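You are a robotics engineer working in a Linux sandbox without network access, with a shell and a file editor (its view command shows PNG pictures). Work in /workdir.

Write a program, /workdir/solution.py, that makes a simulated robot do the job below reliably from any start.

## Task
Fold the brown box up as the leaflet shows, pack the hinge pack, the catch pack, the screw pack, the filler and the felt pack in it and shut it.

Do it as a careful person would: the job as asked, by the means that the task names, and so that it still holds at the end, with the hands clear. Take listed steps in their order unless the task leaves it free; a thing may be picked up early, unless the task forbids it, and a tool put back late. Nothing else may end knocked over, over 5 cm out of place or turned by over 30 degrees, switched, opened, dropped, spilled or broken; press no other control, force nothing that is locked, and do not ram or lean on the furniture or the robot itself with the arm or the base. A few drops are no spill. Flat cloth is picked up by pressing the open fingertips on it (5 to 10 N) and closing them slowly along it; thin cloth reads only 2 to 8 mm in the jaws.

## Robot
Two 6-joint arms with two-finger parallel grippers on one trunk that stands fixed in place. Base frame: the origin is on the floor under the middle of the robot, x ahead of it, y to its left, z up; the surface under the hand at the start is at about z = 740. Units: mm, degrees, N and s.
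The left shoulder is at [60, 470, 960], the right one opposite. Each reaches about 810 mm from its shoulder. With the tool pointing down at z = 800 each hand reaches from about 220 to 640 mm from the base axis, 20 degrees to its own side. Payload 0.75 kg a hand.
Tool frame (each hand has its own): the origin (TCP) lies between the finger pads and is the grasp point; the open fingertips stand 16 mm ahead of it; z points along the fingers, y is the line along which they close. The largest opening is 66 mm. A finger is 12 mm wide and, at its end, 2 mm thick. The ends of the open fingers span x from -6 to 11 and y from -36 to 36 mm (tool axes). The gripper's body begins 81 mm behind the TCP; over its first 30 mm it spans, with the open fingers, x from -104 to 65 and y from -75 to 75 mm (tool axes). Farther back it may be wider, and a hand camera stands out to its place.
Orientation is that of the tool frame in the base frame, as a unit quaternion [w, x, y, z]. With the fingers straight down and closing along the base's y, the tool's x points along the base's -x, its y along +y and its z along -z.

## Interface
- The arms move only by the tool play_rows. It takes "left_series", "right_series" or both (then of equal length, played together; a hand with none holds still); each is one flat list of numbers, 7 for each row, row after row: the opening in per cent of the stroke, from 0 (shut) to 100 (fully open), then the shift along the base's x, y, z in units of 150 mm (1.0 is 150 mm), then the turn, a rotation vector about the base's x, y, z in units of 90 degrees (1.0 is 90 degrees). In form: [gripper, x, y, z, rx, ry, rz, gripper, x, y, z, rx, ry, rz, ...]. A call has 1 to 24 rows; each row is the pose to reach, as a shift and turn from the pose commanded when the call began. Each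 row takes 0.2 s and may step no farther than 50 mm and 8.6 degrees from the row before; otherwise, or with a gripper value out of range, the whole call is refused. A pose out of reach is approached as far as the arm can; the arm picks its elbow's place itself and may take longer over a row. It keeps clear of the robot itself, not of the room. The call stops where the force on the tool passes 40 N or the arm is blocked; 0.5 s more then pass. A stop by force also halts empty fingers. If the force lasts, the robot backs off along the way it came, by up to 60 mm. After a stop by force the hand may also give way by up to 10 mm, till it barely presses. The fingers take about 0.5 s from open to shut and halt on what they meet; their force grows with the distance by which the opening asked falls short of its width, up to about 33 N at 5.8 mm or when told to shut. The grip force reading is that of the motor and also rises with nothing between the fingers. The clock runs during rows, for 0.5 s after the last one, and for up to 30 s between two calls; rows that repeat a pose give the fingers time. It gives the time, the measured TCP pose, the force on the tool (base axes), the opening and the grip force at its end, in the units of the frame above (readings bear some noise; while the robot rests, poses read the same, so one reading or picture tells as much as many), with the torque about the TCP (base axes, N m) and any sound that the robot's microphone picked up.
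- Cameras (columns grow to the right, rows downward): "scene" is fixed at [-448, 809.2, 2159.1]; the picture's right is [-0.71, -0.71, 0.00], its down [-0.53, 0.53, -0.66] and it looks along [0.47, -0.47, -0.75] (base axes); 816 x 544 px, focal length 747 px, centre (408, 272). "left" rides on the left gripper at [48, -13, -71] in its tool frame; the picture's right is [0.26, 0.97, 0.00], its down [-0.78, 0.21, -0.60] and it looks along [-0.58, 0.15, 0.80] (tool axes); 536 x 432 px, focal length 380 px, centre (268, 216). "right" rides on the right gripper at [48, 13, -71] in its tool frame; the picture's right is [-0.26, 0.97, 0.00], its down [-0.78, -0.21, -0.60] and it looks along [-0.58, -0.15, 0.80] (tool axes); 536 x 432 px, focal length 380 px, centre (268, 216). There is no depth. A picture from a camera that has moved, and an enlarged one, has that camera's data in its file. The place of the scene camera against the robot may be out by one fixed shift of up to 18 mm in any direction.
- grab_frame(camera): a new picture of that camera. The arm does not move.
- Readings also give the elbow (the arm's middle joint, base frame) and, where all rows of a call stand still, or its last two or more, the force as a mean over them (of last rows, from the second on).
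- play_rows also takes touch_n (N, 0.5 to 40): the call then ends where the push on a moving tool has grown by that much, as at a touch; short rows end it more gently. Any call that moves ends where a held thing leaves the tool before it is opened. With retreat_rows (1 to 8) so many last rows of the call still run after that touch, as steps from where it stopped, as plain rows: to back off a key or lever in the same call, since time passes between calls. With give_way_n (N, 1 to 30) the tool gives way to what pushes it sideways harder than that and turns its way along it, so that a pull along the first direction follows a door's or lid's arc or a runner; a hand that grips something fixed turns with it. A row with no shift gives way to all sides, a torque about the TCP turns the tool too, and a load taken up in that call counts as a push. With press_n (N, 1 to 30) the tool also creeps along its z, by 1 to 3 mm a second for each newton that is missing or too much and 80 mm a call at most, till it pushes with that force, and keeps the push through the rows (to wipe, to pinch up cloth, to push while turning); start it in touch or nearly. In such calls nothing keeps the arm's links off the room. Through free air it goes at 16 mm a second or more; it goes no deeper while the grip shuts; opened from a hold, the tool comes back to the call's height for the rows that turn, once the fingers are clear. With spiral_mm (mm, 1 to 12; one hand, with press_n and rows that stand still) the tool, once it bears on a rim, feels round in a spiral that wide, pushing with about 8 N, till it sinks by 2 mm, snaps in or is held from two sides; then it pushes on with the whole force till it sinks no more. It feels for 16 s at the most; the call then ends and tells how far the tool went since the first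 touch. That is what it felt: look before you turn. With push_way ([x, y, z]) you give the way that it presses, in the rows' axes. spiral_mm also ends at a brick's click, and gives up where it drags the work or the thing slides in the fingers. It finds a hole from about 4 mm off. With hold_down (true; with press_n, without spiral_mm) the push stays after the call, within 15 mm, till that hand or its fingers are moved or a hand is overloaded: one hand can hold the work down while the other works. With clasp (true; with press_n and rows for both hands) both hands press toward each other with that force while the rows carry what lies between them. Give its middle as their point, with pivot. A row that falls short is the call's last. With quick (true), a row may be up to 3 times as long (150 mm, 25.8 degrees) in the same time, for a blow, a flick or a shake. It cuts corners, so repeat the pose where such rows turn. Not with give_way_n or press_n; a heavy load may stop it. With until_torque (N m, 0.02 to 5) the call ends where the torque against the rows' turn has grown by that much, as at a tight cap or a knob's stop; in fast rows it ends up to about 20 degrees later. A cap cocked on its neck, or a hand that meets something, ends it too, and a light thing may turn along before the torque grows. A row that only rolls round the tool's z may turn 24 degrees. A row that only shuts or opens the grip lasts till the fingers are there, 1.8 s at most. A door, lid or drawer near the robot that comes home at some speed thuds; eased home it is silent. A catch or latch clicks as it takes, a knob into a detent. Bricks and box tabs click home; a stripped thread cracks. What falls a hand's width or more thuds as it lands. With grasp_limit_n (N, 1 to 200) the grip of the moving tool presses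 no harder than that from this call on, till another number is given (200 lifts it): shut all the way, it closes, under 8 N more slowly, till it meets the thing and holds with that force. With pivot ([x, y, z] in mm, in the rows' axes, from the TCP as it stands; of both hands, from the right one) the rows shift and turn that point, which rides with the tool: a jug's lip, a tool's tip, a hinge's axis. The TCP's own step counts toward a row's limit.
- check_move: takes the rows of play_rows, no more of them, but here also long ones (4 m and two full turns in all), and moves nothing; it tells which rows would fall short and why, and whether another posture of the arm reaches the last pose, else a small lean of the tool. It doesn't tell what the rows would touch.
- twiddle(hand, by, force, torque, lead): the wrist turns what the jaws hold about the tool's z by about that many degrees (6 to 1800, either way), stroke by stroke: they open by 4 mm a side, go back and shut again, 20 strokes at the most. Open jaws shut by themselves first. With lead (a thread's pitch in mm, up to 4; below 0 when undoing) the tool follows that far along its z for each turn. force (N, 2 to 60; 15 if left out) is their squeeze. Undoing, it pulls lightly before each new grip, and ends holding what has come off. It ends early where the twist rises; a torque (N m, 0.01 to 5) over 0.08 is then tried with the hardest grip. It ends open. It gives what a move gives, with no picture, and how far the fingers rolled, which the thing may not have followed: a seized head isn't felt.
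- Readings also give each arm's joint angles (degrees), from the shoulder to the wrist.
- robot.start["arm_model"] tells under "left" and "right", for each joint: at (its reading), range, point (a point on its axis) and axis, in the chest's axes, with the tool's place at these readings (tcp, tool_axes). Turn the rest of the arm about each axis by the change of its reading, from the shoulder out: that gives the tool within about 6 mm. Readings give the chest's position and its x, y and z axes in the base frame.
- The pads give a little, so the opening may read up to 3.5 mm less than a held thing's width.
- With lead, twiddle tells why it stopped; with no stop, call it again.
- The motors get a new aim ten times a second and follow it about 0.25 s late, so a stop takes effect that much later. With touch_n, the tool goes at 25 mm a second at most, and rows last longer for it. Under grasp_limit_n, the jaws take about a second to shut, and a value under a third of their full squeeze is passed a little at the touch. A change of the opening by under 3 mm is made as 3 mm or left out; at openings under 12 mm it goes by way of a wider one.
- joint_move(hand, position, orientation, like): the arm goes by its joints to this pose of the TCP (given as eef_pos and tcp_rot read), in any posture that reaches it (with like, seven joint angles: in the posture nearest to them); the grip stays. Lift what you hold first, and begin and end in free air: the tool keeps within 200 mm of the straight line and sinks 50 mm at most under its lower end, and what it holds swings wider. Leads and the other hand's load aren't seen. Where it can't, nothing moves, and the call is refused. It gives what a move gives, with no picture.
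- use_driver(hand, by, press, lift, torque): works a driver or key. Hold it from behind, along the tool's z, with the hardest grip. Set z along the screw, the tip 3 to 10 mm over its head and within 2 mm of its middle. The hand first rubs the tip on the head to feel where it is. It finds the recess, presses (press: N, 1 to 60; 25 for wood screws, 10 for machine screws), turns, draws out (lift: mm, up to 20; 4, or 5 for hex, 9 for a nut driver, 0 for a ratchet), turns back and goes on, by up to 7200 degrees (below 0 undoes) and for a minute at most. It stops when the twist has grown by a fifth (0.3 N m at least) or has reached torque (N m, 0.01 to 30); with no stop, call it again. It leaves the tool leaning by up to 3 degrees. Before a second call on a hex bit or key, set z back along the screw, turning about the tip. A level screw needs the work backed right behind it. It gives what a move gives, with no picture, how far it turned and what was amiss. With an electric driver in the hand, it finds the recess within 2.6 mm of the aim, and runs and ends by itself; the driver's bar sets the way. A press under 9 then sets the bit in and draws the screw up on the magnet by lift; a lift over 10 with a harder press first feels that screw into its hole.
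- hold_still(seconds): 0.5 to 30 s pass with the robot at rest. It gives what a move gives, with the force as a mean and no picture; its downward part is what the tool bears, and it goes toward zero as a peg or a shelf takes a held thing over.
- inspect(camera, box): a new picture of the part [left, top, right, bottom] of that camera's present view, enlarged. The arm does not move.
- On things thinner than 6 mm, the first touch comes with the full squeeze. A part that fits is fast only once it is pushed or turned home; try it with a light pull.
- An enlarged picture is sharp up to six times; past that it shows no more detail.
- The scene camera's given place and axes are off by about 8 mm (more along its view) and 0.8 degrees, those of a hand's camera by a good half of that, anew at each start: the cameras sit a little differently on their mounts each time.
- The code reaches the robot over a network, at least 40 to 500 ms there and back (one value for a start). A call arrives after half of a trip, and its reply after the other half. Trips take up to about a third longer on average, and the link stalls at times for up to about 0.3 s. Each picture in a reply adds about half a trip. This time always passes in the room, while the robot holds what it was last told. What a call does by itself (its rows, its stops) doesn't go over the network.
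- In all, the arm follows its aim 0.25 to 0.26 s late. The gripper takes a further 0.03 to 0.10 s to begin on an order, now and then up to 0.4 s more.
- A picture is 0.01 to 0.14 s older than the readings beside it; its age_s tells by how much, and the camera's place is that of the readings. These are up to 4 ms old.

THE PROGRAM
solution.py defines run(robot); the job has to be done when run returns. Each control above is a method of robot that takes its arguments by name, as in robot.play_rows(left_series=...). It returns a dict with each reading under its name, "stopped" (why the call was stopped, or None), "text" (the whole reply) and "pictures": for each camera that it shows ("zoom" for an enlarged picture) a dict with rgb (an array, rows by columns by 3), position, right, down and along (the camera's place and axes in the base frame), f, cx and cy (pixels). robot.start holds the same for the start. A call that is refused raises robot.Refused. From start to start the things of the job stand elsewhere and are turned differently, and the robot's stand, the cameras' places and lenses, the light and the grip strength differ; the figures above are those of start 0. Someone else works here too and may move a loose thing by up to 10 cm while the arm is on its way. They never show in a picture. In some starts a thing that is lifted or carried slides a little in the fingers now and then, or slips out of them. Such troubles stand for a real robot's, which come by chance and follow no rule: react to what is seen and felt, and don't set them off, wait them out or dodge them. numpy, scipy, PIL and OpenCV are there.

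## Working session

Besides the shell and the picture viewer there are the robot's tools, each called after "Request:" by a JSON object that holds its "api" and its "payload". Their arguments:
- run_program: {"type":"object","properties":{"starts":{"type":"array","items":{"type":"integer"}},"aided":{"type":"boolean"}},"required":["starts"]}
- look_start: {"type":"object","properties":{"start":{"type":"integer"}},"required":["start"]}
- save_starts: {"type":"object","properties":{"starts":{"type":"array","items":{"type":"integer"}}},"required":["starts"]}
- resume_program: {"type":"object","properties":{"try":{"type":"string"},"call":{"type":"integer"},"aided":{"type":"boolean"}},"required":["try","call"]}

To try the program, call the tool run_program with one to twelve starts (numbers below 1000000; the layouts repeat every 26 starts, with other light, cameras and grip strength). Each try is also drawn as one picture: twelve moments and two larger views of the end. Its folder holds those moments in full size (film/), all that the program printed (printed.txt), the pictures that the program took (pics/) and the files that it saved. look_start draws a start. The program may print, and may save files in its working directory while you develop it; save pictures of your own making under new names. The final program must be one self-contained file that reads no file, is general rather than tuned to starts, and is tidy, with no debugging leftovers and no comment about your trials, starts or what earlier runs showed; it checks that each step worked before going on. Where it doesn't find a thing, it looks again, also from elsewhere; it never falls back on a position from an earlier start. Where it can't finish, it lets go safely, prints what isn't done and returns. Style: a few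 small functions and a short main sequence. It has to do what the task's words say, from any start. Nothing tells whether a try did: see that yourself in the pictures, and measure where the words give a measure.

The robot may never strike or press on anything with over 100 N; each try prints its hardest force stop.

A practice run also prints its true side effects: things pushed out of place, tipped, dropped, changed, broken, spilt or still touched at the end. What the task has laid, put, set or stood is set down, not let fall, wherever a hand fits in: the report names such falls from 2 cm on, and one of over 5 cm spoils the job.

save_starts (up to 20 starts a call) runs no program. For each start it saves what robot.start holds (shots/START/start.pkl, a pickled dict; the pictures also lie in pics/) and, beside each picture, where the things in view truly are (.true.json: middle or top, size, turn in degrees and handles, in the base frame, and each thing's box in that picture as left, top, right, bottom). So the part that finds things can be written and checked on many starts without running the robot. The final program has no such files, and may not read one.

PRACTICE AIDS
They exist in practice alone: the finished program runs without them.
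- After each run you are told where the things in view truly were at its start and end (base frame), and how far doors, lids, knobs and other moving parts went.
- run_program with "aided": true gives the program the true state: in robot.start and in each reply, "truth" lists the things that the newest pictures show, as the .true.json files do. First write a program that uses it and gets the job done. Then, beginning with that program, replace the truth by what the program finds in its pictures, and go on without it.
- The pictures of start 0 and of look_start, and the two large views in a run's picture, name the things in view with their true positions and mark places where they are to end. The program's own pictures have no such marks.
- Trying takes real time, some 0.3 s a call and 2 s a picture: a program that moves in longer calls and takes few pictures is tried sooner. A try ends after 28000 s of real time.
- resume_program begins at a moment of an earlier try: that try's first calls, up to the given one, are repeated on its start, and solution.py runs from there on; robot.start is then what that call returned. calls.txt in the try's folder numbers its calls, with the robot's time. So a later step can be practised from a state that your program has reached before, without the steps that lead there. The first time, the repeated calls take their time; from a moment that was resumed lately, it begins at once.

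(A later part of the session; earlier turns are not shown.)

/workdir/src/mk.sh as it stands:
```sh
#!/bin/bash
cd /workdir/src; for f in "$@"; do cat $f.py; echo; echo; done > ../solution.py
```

View /tmp/a.png

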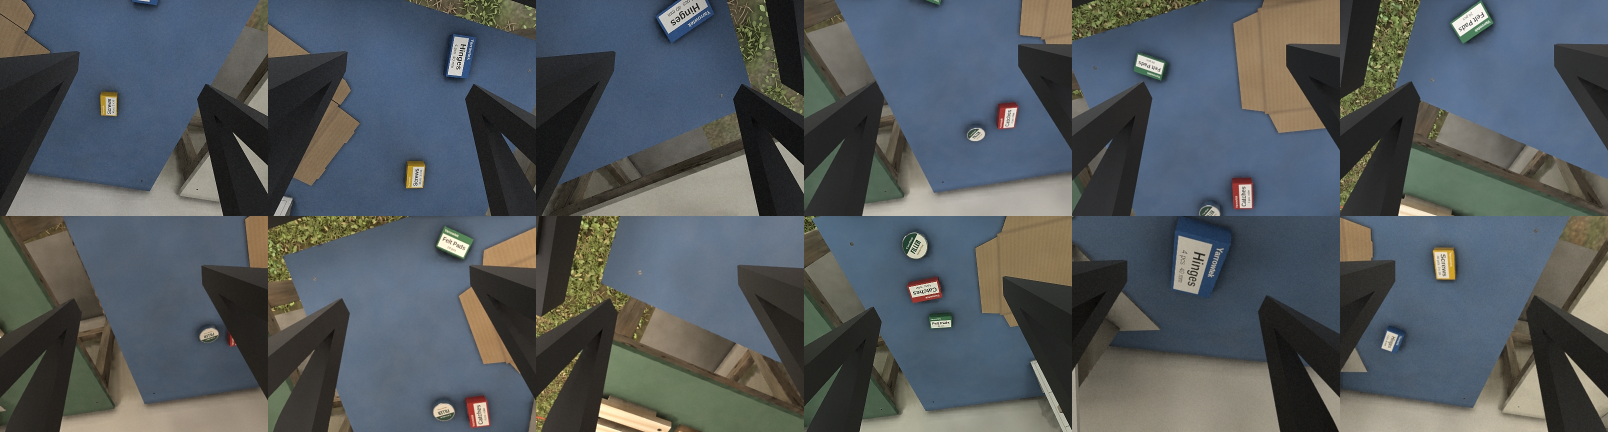

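```bash
cd /workdir && ls src runs | head -120 && wc -l src/*.py solution.py
```

```text
runs:
002_start3
003_start4
004_start1
004_start4
005_start1
006_start1
007_start1
007_start4
008_start1
009_start1
010_start1
011_start1
012_start1
013_start1
014_start1
015_start1
016_start1
017_start1
018_start1
019_start1
020_start1
021_start1
022_start1
023_start1
024_start1
025_start1
026_start1
027_start1
028_start1
029_start1
030_start1
031_start1
032_start1
033_start1
034_start1
035_start1
036_start1
037_start1
038_start1
039_start1
040_start1
041_start1
042_start1
043_start1
044_start1
044_start4
045_start1
046_start1
047_start1
048_start0
048_start12
048_start15
048_start2
048_start3
048_start5
048_start7
048_start9
049_start0
049_start1
049_start12
049_start14
049_start2
049_start4
049_start7
049_start9

src:
a_geo.py
all.sh
b_box.py
c_cell.py
d_see.py
dev.py
e_moves.py
f_tray.py
fake.py
fk.sh
g_lid.py
h_packs.py
i_main.py
lg.sh
lib.py
mk.sh
rd.py
rp.py
t1.py
t2.py
t3.py
t4.py
t5.py
tr.py
   142 src/a_geo.py
    74 src/b_box.py
   180 src/c_cell.py
   214 src/d_see.py
    49 src/dev.py
   125 src/e_moves.py
   135 src/f_tray.py
    63 src/fake.py
   118 src/g_lid.py
   114 src/h_packs.py
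    99 src/i_main.py
    33 src/lib.py
    17 src/rd.py
    26 src/rp.py
    23 src/t1.py
    10 src/t2.py
    19 src/t3.py
    13 src/t4.py
    17 src/t5.py
     9 src/tr.py
  1270 solution.py
  2750 total
```

```bash
cd /workdir/src && cat a_geo.py b_box.py dev.py c_cell.py all.sh
```

```text
"""Fold the brown box as its leaflet shows, pack five things in it and shut it.

Lengths are in mm, angles in degrees, forces in N. The box's frame has its origin on the table under the
middle of the base, y toward the front wall and z up. The work is done with the lid to the robot's right;
where it lies to the left, the whole robot is driven through a mirror.
"""
from collections import namedtuple
from contextlib import suppress
from itertools import product

import cv2
import numpy as np
from scipy.ndimage import map_coordinates
from scipy.optimize import least_squares
from scipy.spatial.transform import Rotation

TABLE = 740.0
UP = np.array([0.0, 0.0, 1.0])
SIDE = {"left": -1, "right": 1}
OTHER = {"left": "right", "right": "left"}


class Trouble(Exception):
    """A step could not be done."""


# ---------------------------------------------------------------- geometry

def unit(v):
    return np.asarray(v, float) / np.linalg.norm(v)


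def cos_sin(angle):
    return np.cos(np.radians(angle)), np.sin(np.radians(angle))


def wrap(angle, period=360):
    return (angle + period / 2) % period - period / 2


def spin(rotvec):
    return Rotation.from_rotvec(rotvec, degrees=True).as_matrix()


def rotvec(R):
    return Rotation.from_matrix(R).as_rotvec(degrees=True)


def from_quat(q):
    return Rotation.from_quat(np.roll(q, -1)).as_matrix()


def ry(angle):
    c, s = cos_sin(angle)
    return np.array([[c, 0, s], [0, 1, 0], [-s, 0, c]])


def rz(angle):
    c, s = cos_sin(angle)
    return np.array([[c, -s, 0], [s, c, 0], [0, 0, 1]])


def tool(heading, lean, roll=0):
    """Fingers that lean from straight down toward a heading; at roll 0 the camera is underneath."""
    return rz(heading) @ ry(180 - lean) @ rz(roll)


def between(a, b, share):
    """The pose that lies this share of the way from pose a to pose b."""
    return a[0] + (b[0] - a[0]) * share, spin(rotvec(b[1] @ a[1].T) * share) @ a[1]


def steps_between(a, b, length, angle):
    return max(np.linalg.norm(b[0] - a[0]) / length, np.linalg.norm(rotvec(b[1] @ a[1].T)) / angle, 1)


# ---------------------------------------------------------------- the arm's model

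LIMITS = np.array([[-175, 175], [-104, 70], [25, 178], [-175, 175], [-105, 126], [-175, 175]], float)
STIFFNESS = np.array([300, 320, 420, 120, 120, 40.0])


def shoulder(hand):
    return np.array([60.0, -470.0 * SIDE[hand], 960.0])


def links(hand, q):
    """Orientation of the upper arm, the forearm, the wrist and the tool."""
    s = SIDE[hand]
    upper = rz(s * q[0]) @ ry(q[1])
    fore = upper @ ry(q[2])
    wrist = fore @ rz(s * q[3]) @ ry(q[4])
    return upper, fore, wrist, wrist @ rz(s * q[5])


def forward(hand, q):
    upper, fore, _, R = links(hand, q)
    return shoulder(hand) + upper @ [60, 0, 300] + 300 * fore[:, 2] + 200 * R[:, 2], R


def inverse(hand, p, R, like):
    """Joint angles for a pose, in the wrist posture nearest to like; None where it is out of reach."""
    s, w = SIDE[hand], p - 200 * R[:, 2] - shoulder(hand)
    d, upper = np.linalg.norm(w), np.hypot(60, 300)
    if d > upper + 299:
        return None
    heading = np.degrees(np.arctan2(w[1], w[0]))
    lean = np.degrees(np.arccos(w[2] / d) - np.arccos((upper ** 2 + d ** 2 - 9e4) / (2 * upper * d)))
    bend = 180 - np.degrees(np.arccos((upper ** 2 + 9e4 - d ** 2) / (600 * upper)))
    M, options = (rz(heading) @ ry(lean + bend)).T @ R, []
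    for k in (1, -1):
        wrist = np.degrees([s * np.arctan2(k * M[1, 2], k * M[0, 2]), k * np.arccos(np.clip(M[2, 2], -1, 1)),
                            s * np.arctan2(k * M[2, 1], -k * M[2, 0])])
        q = np.r_[s * heading, lean - 11.31, bend + 11.31, wrist]
        if (q >= LIMITS[:, 0]).all() and (q <= LIMITS[:, 1]).all():
            options.append(q)
    return min(options, key=lambda q: np.abs(q - like).sum(), default=None)


def joint_axes(hand, q):
    """Each joint's axis, and a point on it as seen from the shoulder."""
    s, (upper, fore, wrist, _) = SIDE[hand], links(hand, q)
    elbow = upper @ [60, 0, 300]
    axes = np.array([s * UP, upper[:, 1], upper[:, 1], s * fore[:, 2], wrist[:, 1], s * wrist[:, 2]])
    return axes, np.array([0 * elbow, 0 * elbow, elbow] + 3 * [elbow + 300 * fore[:, 2]])


def torques(hand, q, point, force):
    """Joint torques (N m) from a force at a point that is given from the shoulder."""
    axes, origins = joint_axes(hand, q)
    return (np.cross(point - origins, force) * axes).sum(1) / 1000


def sag_and_play(hand, q):
    """How far each joint sinks under the arm's weight, and how far its friction holds it back."""
    origins = joint_axes(hand, q)[1]
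    elbow, wrist = origins[2], origins[3]
    load = (torques(hand, q, 0.6 * elbow, -7.85 * UP) * [0, 1, 0, 0, 0, 0]
            + torques(hand, q, 0.4 * elbow + 0.6 * wrist, -8.83 * UP) * [0, 1, 1, 0, 0, 0]
            + torques(hand, q, wrist + links(hand, q)[3] @ [-8, 0, 75], -9.32 * UP))
    return (load * [0, 0.1875, 0.137, 0.48, 0.48, 0] - [0, 0.2, 0.1, 0, 0, 0],
            np.abs(load) * [0, 0.0725, 0.055, 0, 0, 0] + [0.2, 0.6, 0.3, 0.3, 0.28, 0.25])
# ---------------------------------------------------------------- the box's model

Panel = namedtuple("Panel", "parent crease outward outline")


def both_halves(half):
    return half + [(-x, y) for x, y in half[::-1]]


def make_panels():
    """The blank's panels, each with a point of its crease and its flat outline, counter-clockwise."""
    panels = {
        "base": Panel(None, None, None, both_halves([(101.5, -101.5), (101.5, 101.5)])),
        "front": Panel("base", (0, 101.5), (0, 1), both_halves([(103, 101.5), (103, 154.7)])),
        "top": Panel("front", (0, 154.7), (0, 1), both_halves([(99.5, 154.7), (99.5, 161.2)])),
        "inner": Panel("top", (0, 161.2), (0, 1), both_halves([(99.5, 161.2), (96.5, 212.5)])),
        "back": Panel("base", (0, -101.5), (0, -1), both_halves([(101.5, -154.6), (101.5, -101.5)])),
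        "lid": Panel("back", (0, -154.6), (0, -1), both_halves([(97.5, -347.8), (97.5, -154.6)])),
        "flap": Panel("lid", (0, -347.8), (0, -1), both_halves([(80, -393), (92, -347.8)])),
    }
    side = [(101.5, -100), (155, -100), (155, 100), (101.5, 100)]
    ear = [(104.5, 98.2), (153.3, 98.2), (153.3, 139), (143.5, 158.5), (104.5, 158.5)]
    wing = [(97, -342), (142, -324.5), (142, -211), (134, -194), (125, -180), (115, -169), (105, -163.5), (97, -162)]
    for s in (1, -1):
        flip = lambda outline, t=1: [(s * x, t * y) for x, y in outline][::s * t]
        panels["side", s] = Panel("base", (101.5 * s, 0), (s, 0), flip(side))
        panels["wing", s] = Panel("lid", (97 * s, -267), (s, 0), flip(wing))
        for t in (1, -1):
            panels["ear", s, t] = Panel(("side", s), (129 * s, 98.2 * t), (0, t), flip(ear, t))
    return panels


PANELS = make_panels()


def panel_frame(name, angles):
    """The turn and shift that take a panel from the flat blank's mid-plane to its place in the box's frame."""
    parent, crease, outward, _ = PANELS[name]
    if parent is None:
        return np.eye(3), 1.5 * UP
    R, shift = panel_frame(parent, angles)
    fold, point = spin(angles.get(name, 0) * np.cross([*outward, 0], UP)), np.array([*crease, 0])
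    return R @ fold, shift + R @ (point - fold @ point)


def outside(name, x, y, angles, clear=0.0):
    """A point on a panel's outer face, or clear of it, and the direction that pushes that face in."""
    R, shift = panel_frame(name, angles)
    return R @ [x, y, -1.5 - clear] + shift, R[:, 2]


def box_solids(angles):
    """The corners of every panel."""
    for name, panel in PANELS.items():
        R, shift = panel_frame(name, angles)
        yield np.array([(x, y, z) for x, y in panel.outline for z in (-1.5, 1.5)]) @ R.T + shift


Pack = namedtuple("Pack", "size colour spot")
PACKS = {
    "hinge pack": Pack((78, 46, 20), (-0.46, 0.41, 0.14), (44, 41, 0)),
    "catch pack": Pack((70, 44, 20), (0.9, -0.05, 0.5), (52, 38, 90)),
    "screw pack": Pack((60, 40, 20), (0.2, -1.1, 0.5), (-48, 45, 0)),
    "filler": Pack((50, 50, 20), (-0.33, -0.15, 0.16), (-4, 46, 0)),
    "felt pack": Pack((56, 36, 18), (-0.5, -0.25, 0.24), (-56, 12, 90)),
}


def pack_solid(name, x, y, yaw):
    """The corners of a pack on the table. Of the round filler, whose side mirrors the table, only the top counts."""
    corners = np.array(list(product((-0.5, 0.5), (-0.5, 0.5), (0, 1))))
    if name == "filler":
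        corners = np.c_[np.transpose(cos_sin(np.arange(0, 360, 18))) / 2, np.ones(20)]
    return corners * PACKS[name].size @ rz(yaw).T + (x, y, TABLE)
import pickle  #dev
np.set_printoptions(suppress=True, precision=1, linewidth=200)  #dev
FAKE = None; RESUME = (); FITS = []  #dev
NAMES = {'front wall': 'front', 'wall top': 'top', 'inner wall': 'inner', 'back wall': 'back', 'lid': 'lid', 'lid flap': 'flap', **{f'{w} side': ('side', s) for w, s in (('left', 1), ('right', -1))}, **{f'{w} lid wing': ('wing', s) for w, s in (('left', 1), ('right', -1))}, **{f'{w} {e} ear': ('ear', s, t) for w, s in (('left', 1), ('right', -1)) for e, t in (('front', 1), ('back', -1))}}  #dev
def log(*a):
    with open('log.txt', 'a') as f: print(*a, file=f)
def odd(r):
    o = [l for l in r['text'].split('\n') if not l.startswith(('clock', 'left_', 'right_', 'chest', 'left joints', 'right joints'))]
    if o or r['stopped']: log('ODD', r['clock'], o)
REC = None
def things(cell): return {t['name']: t for t in REC and REC.truth or []}
def short(k): return k if isinstance(k, str) else k[0] + ''.join('+-'[v < 0] for v in k[1:])
def state(cell):
    T = things(cell); b = T.get('brown box', {})
    return f"{b.get('centre', [0, 0])[:2]} {b.get('yaw')} t{b.get('tilt')} " + ' '.join(f"{short(NAMES[n[10:]])}={t['now']:.0f}" for n, t in T.items() if abs(t.get('now', 0)) > .5)
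def say(cell, hand, tag='', tip=(4, 0, 16), truth=True):
    A = cell.arms[hand]; p, R = A.pose(cell.reading); B = rz(cell.yaw)
    log(REC.i, tag, hand[0], 'tip', cell.where(hand, tip), 'err', (p + R @ tip - A.aim.p - A.aim.R @ tip) @ B, 'F', (np.array(cell.reading[hand + '_ft_force']) @ B).round(), 'op', cell.reading[hand + '_opening'], cell.reading[hand + '_finger_force'], state(cell) if truth else '')
def seen(cell, u):
    log(REC.i, 'LOOK', round(cell.reading['clock']), round(u, 2), cell.centre[:2], round(cell.yaw, 1), ' '.join(f'{short(k)}={a:.0f}' for k, a in cell.angles.items() if abs(a) > 4), '| true', state(cell))
def seen_pack(cell, name):
    t = things(cell).get(name, {}); log(REC.i, 'pack', name, cell.packs[name], t.get('centre'), t.get('yaw'), t.get('tilt'))
def zoom(cell, p, size=150):
    if FAKE or isinstance(cell.robot, Mirror): return
    c = cell.robot.grab_frame(camera='scene')['pictures']['scene'] if not hasattr(cell, 'sc') else cell.sc
    cell.sc = c; d = cell.place(p) - c['position']; z = d @ c['along']; x = c['cx'] + c['f'] * (d @ c['right']) / z; y = c['cy'] + c['f'] * (d @ c['down']) / z; w = size * c['f'] / z
    cell.robot.inspect(camera='scene', box=[int(v) for v in (max(0, x - 1.5 * w), max(0, y - w), min(816, x + 1.5 * w), min(544, y + w))])
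class Rec:
    """Records every call; answers the first n calls from an earlier record when resuming."""
    def __init__(s, robot, old=None, n=0):
        global REC; REC = s
        s.robot = robot; s.Refused = robot.Refused; s.start = robot.start; s.old = []; s.i = 0; s.out = open('rec.pkl', 'wb')
        if old and not FAKE:
            with open(f'/workdir/runs/{old}/rec.pkl', 'rb') as f: s.start = pickle.load(f); s.old = [pickle.load(f) for _ in range(n)]
        s.truth = s.start.get('truth'); pickle.dump(s.start, s.out)
    def __getattr__(s, name):
        def call(**kw):
            if s.i < len(s.old):
                n, k, r = s.old[s.i]
                if n != name or repr(k)[:2000] != repr(kw)[:2000]: log('REPLAY DIFFERS', s.i + 1, n, name)
                if s.i == len(s.old) - 1: log('RESUMED')
            else:
                try: r = getattr(s.robot, name)(**kw)
                except s.Refused as e: r = str(e)
            s.i += 1; pickle.dump((name, kw, r), s.out); s.out.flush()
            if isinstance(r, str): raise s.Refused(r)
            s.truth = r.get('truth') or s.truth
            return r
        return call
# ---------------------------------------------------------------- moving the arms

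Way = namedtuple("Way", "p R gap force", defaults=(None, None, None, None))
TIP = (4, 0, 16)


class Arm:
    """One arm: its calibration, and the orders that bring its soft joints to a pose and make them push."""

    def __init__(self, hand, reading):
        self.hand, self.offset, self.shift, self.lens = hand, np.zeros(6), np.zeros(3), np.zeros(6)
        self.trim, self.drift = np.zeros((2, 6)), np.zeros(6)
        self.take_over(reading)

    def take_over(self, reading):
        """Go on from where the arm is, as at the start or after a stop."""
        self.q, self.sent = self.joints(reading), self.read_pose(reading)
        gap = 0 if reading[self.hand + "_finger_force"] > 2 else min(reading[self.hand + "_opening"], 66)
        self.aim = Way(*self.pose(reading), gap, np.zeros(3))

    def read_pose(self, reading):
        return np.array(reading[self.hand + "_eef_pos"]), from_quat(reading[self.hand + "_tcp_rot"])

    def joints(self, reading):
        return np.delete(reading[self.hand + "_joint angles"], 2) + self.offset

    def pose(self, reading):
        q, (p, R) = self.joints(reading), self.read_pose(reading)
        (p0, R0), (p1, R1) = forward(self.hand, q - self.offset), forward(self.hand, q)
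        return p + p1 - p0 + self.shift, R1 @ R0.T @ R

    def order(self, way):
        """The pose to command for a way-point, and its joint angles."""
        q = inverse(self.hand, way.p - self.shift, way.R, self.q)
        if q is None:
            raise Trouble(f"the {self.hand} hand cannot reach {way.p.round()}")
        self.drift, self.q, self.aim = np.clip(self.drift + (q - self.q) / 0.06, -1, 1), q, way
        sag, play = sag_and_play(self.hand, q)
        push = np.degrees(torques(self.hand, q, way.p + way.R @ TIP - shoulder(self.hand), way.force) / STIFFNESS)
        trim = (self.trim[0] * (1 - self.drift) + self.trim[1] * (1 + self.drift)) / 2
        told = q - self.offset - sag + play * self.drift + push + trim
        p, R = forward(self.hand, told)
        return p + [-0.3, -0.3 * SIDE[self.hand], 0.5], R, told

    def learn(self, before, reading):
        """After a move through free air, trim each joint's order for the way that it went."""
        now = self.joints(reading)
        went, short = (now - before) * self.drift, (self.q - now) * self.drift
        for j in np.flatnonzero((np.abs(self.drift) == 1) & (went > -0.05) & ((went > 0.1) | (short > 0))):
            k = int(self.drift[j] > 0)
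            self.trim[k, j] = np.clip(self.trim[k, j] + self.q[j] - now[j], -1, 1)

    def rows(self, ways, step):
        """Way-points in full, cut into short steps; what a way-point leaves out stays as it was."""
        rows = [self.aim]
        for way in ways:
            a = rows[-1]
            b = Way(*(old if new is None else np.asarray(new, float) for new, old in zip(way, a)))
            n = int(np.ceil(max(steps_between(a, b, step, 5.5), np.linalg.norm(b.force - a.force) / 4)))
            rows += [Way(*between(a, b, i / n), b.gap, a.force + (b.force - a.force) * i / n) for i in range(1, n + 1)]
        return rows[1:]


class Mirror:
    """The robot as seen in a mirror that swaps left and right."""

    def __init__(self, robot, reading):
        self.robot, self.Refused, self.start = robot, robot.Refused, self.reflect(reading)

    def __getattr__(self, tool_name):
        return lambda **arguments: self.reflect(getattr(self.robot, tool_name)(**self.reflect(arguments)))

    def reflect(self, values):
        reflected = {}
        for key, value in values.items():
            if isinstance(value, dict):
                value = self.reflect(value)
            elif key in ("hand", "camera"):
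                value = OTHER[value]
            elif key.endswith("series"):
                value = (np.reshape(value, (-1, 7)) * (1, 1, -1, 1, -1, 1, -1)).ravel().tolist()
            elif key.endswith(("tcp_rot", "orientation")):
                value = np.multiply(value, (1, -1, 1, -1)).tolist()
            elif key.endswith(("eef_pos", "ft_force", "position")) or "rgb" in values and key in ("right", "down", "along"):
                value = np.multiply(value, (1, -1, 1)).tolist()
            hand, *rest = key.partition("_")
            reflected[key if "rgb" in values else "".join([OTHER.get(hand, hand), *rest])] = value
        return reflected


class Cell:
    """The robot's two arms, and the box and the packs as they were last seen."""

    def __init__(self, robot):
        self.robot, self.reading, self.heard = robot, robot.start, ""
        self.arms = {hand: Arm(hand, robot.start) for hand in SIDE}
        self.centre, self.yaw, self.angles, self.packs = np.array([400, 0, TABLE]), 0.0, {}, {}

    def place(self, point):
        return self.centre + rz(self.yaw) @ point

    def at(self, point, R, tip=TIP, gap=None, force=None):
        """The way-point that puts a point of the tool at a point of the box's frame."""
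        B = rz(self.yaw)
        return Way(self.place(point) - B @ R @ tip, B @ R, gap, None if force is None else B @ force)

    def where(self, hand, tip=TIP):
        p, R = self.arms[hand].pose(self.reading)
        return (p + R @ tip - self.centre) @ rz(self.yaw)

    def move(self, step=24, free=False, limit=None, **ways):
        """Play way-points for one hand or both."""
        rows = {hand: self.arms[hand].rows(ways[hand], step) for hand in ways}
        count = max(map(len, rows.values()))
        if FAKE: FAKE.check(self, rows)  #dev
        before = {hand: arm.joints(self.reading) for hand, arm in self.arms.items()}
        series, last = [], {hand: arm.sent for hand, arm in self.arms.items()}
        for i in range(count):
            goal = {hand: arm.order(rows[hand][min(i, len(rows[hand]) - 1)])[:2] if hand in rows else arm.sent
                    for hand, arm in self.arms.items()}
            n = int(np.ceil(max(steps_between(last[hand], goal[hand], 49, 8.5) for hand in SIDE)))
            series += [{hand: (*between(last[hand], goal[hand], k / n), self.arms[hand].aim.gap) for hand in SIDE}
                       for k in range(1, n + 1)]
            last = goal
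        for part in np.array_split(series, np.ceil(len(series) / 24)):
            self.play(part, {"grasp_limit_n": limit} if limit else {})
        for hand in ways if free else ():
            self.arms[hand].learn(before[hand], self.reading)

    def play(self, series, options):
        for hand, arm in self.arms.items():
            numbers = [(gap / 0.66, *(p - arm.sent[0]) / 150, *rotvec(R @ arm.sent[1].T) / 90)
                       for p, R, gap in (row[hand] for row in series)]
            options = {**options, hand + "_series": np.ravel(numbers).tolist()}
            arm.sent = series[-1][hand][:2]
        self.note(self.robot.play_rows(**options))

    def note(self, reading):
        self.reading = reading
        self.heard += "".join(line for line in reading["text"].splitlines() if line.startswith("heard"))
        odd(reading)  #dev
        if reading["stopped"]:
            raise Trouble(reading["stopped"])

    def jump(self, hand, way):
        """Go by the joints, which also makes the commanded pose known exactly."""
        arm = self.arms[hand]
        arm.q = np.r_[arm.q[:3], 0, 70, 0]
        p, R, told = arm.order(Way(way.p, way.R, arm.aim.gap, np.zeros(3)))
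        arm.sent = p, R
        self.note(self.robot.joint_move(hand=hand, position=p.tolist(), like=np.insert(told, 2, 0).tolist(),
                                        orientation=np.roll(Rotation.from_matrix(R).as_quat(), 1).tolist()))

    def settle(self, *hands, within=0.8):
        """Nudge hands in free air until they are where they were sent."""
        for _ in range(3):
            off = [self.arms[hand] for hand in hands]
            off = [arm for arm in off if np.linalg.norm(arm.aim.p - arm.pose(self.reading)[0]) > within]
            if not off:
                return
            for arm in off:
                error = arm.q - arm.joints(self.reading)
                arm.drift = np.sign(error) * (np.abs(error) > [0.04, 0.04, 0.06, 0.15, 0.1, 0.3])
            self.move(free=True, **{arm.hand: [Way()] for arm in off})

    def against(self, hand, ways, step=24):
        """Move one hand while the other, which holds the work down, pushes back as hard as it pushes."""
        rows, down = self.arms[hand].rows(ways, step), self.arms[OTHER[hand]].aim.force[2]
        self.move(45, **{hand: rows, OTHER[hand]: [Way(force=(*-0.7 * row.force[:2], down)) for row in rows]})

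    def swing(self, hand, q):
        """Go to a posture in a straight line of the joints."""
        self.move(**{hand: [Way(*forward(hand, step)) for step in np.linspace(self.arms[hand].q, q, 9)[1:]]})

    def wait(self, seconds):
        self.note(self.robot.hold_still(seconds=seconds))

    def rise(self, height, *hands):
        """Stop pushing, then go straight up."""
        self.move(**{hand: [Way(force=(0, 0, 0)), Way(self.arms[hand].aim.p + height * UP)] for hand in hands})
#!/bin/bash
cd /workdir/src; ./mk.sh a_geo b_box dev c_cell d_see e_moves f_tray g_lid h_packs i_main "$@"
```

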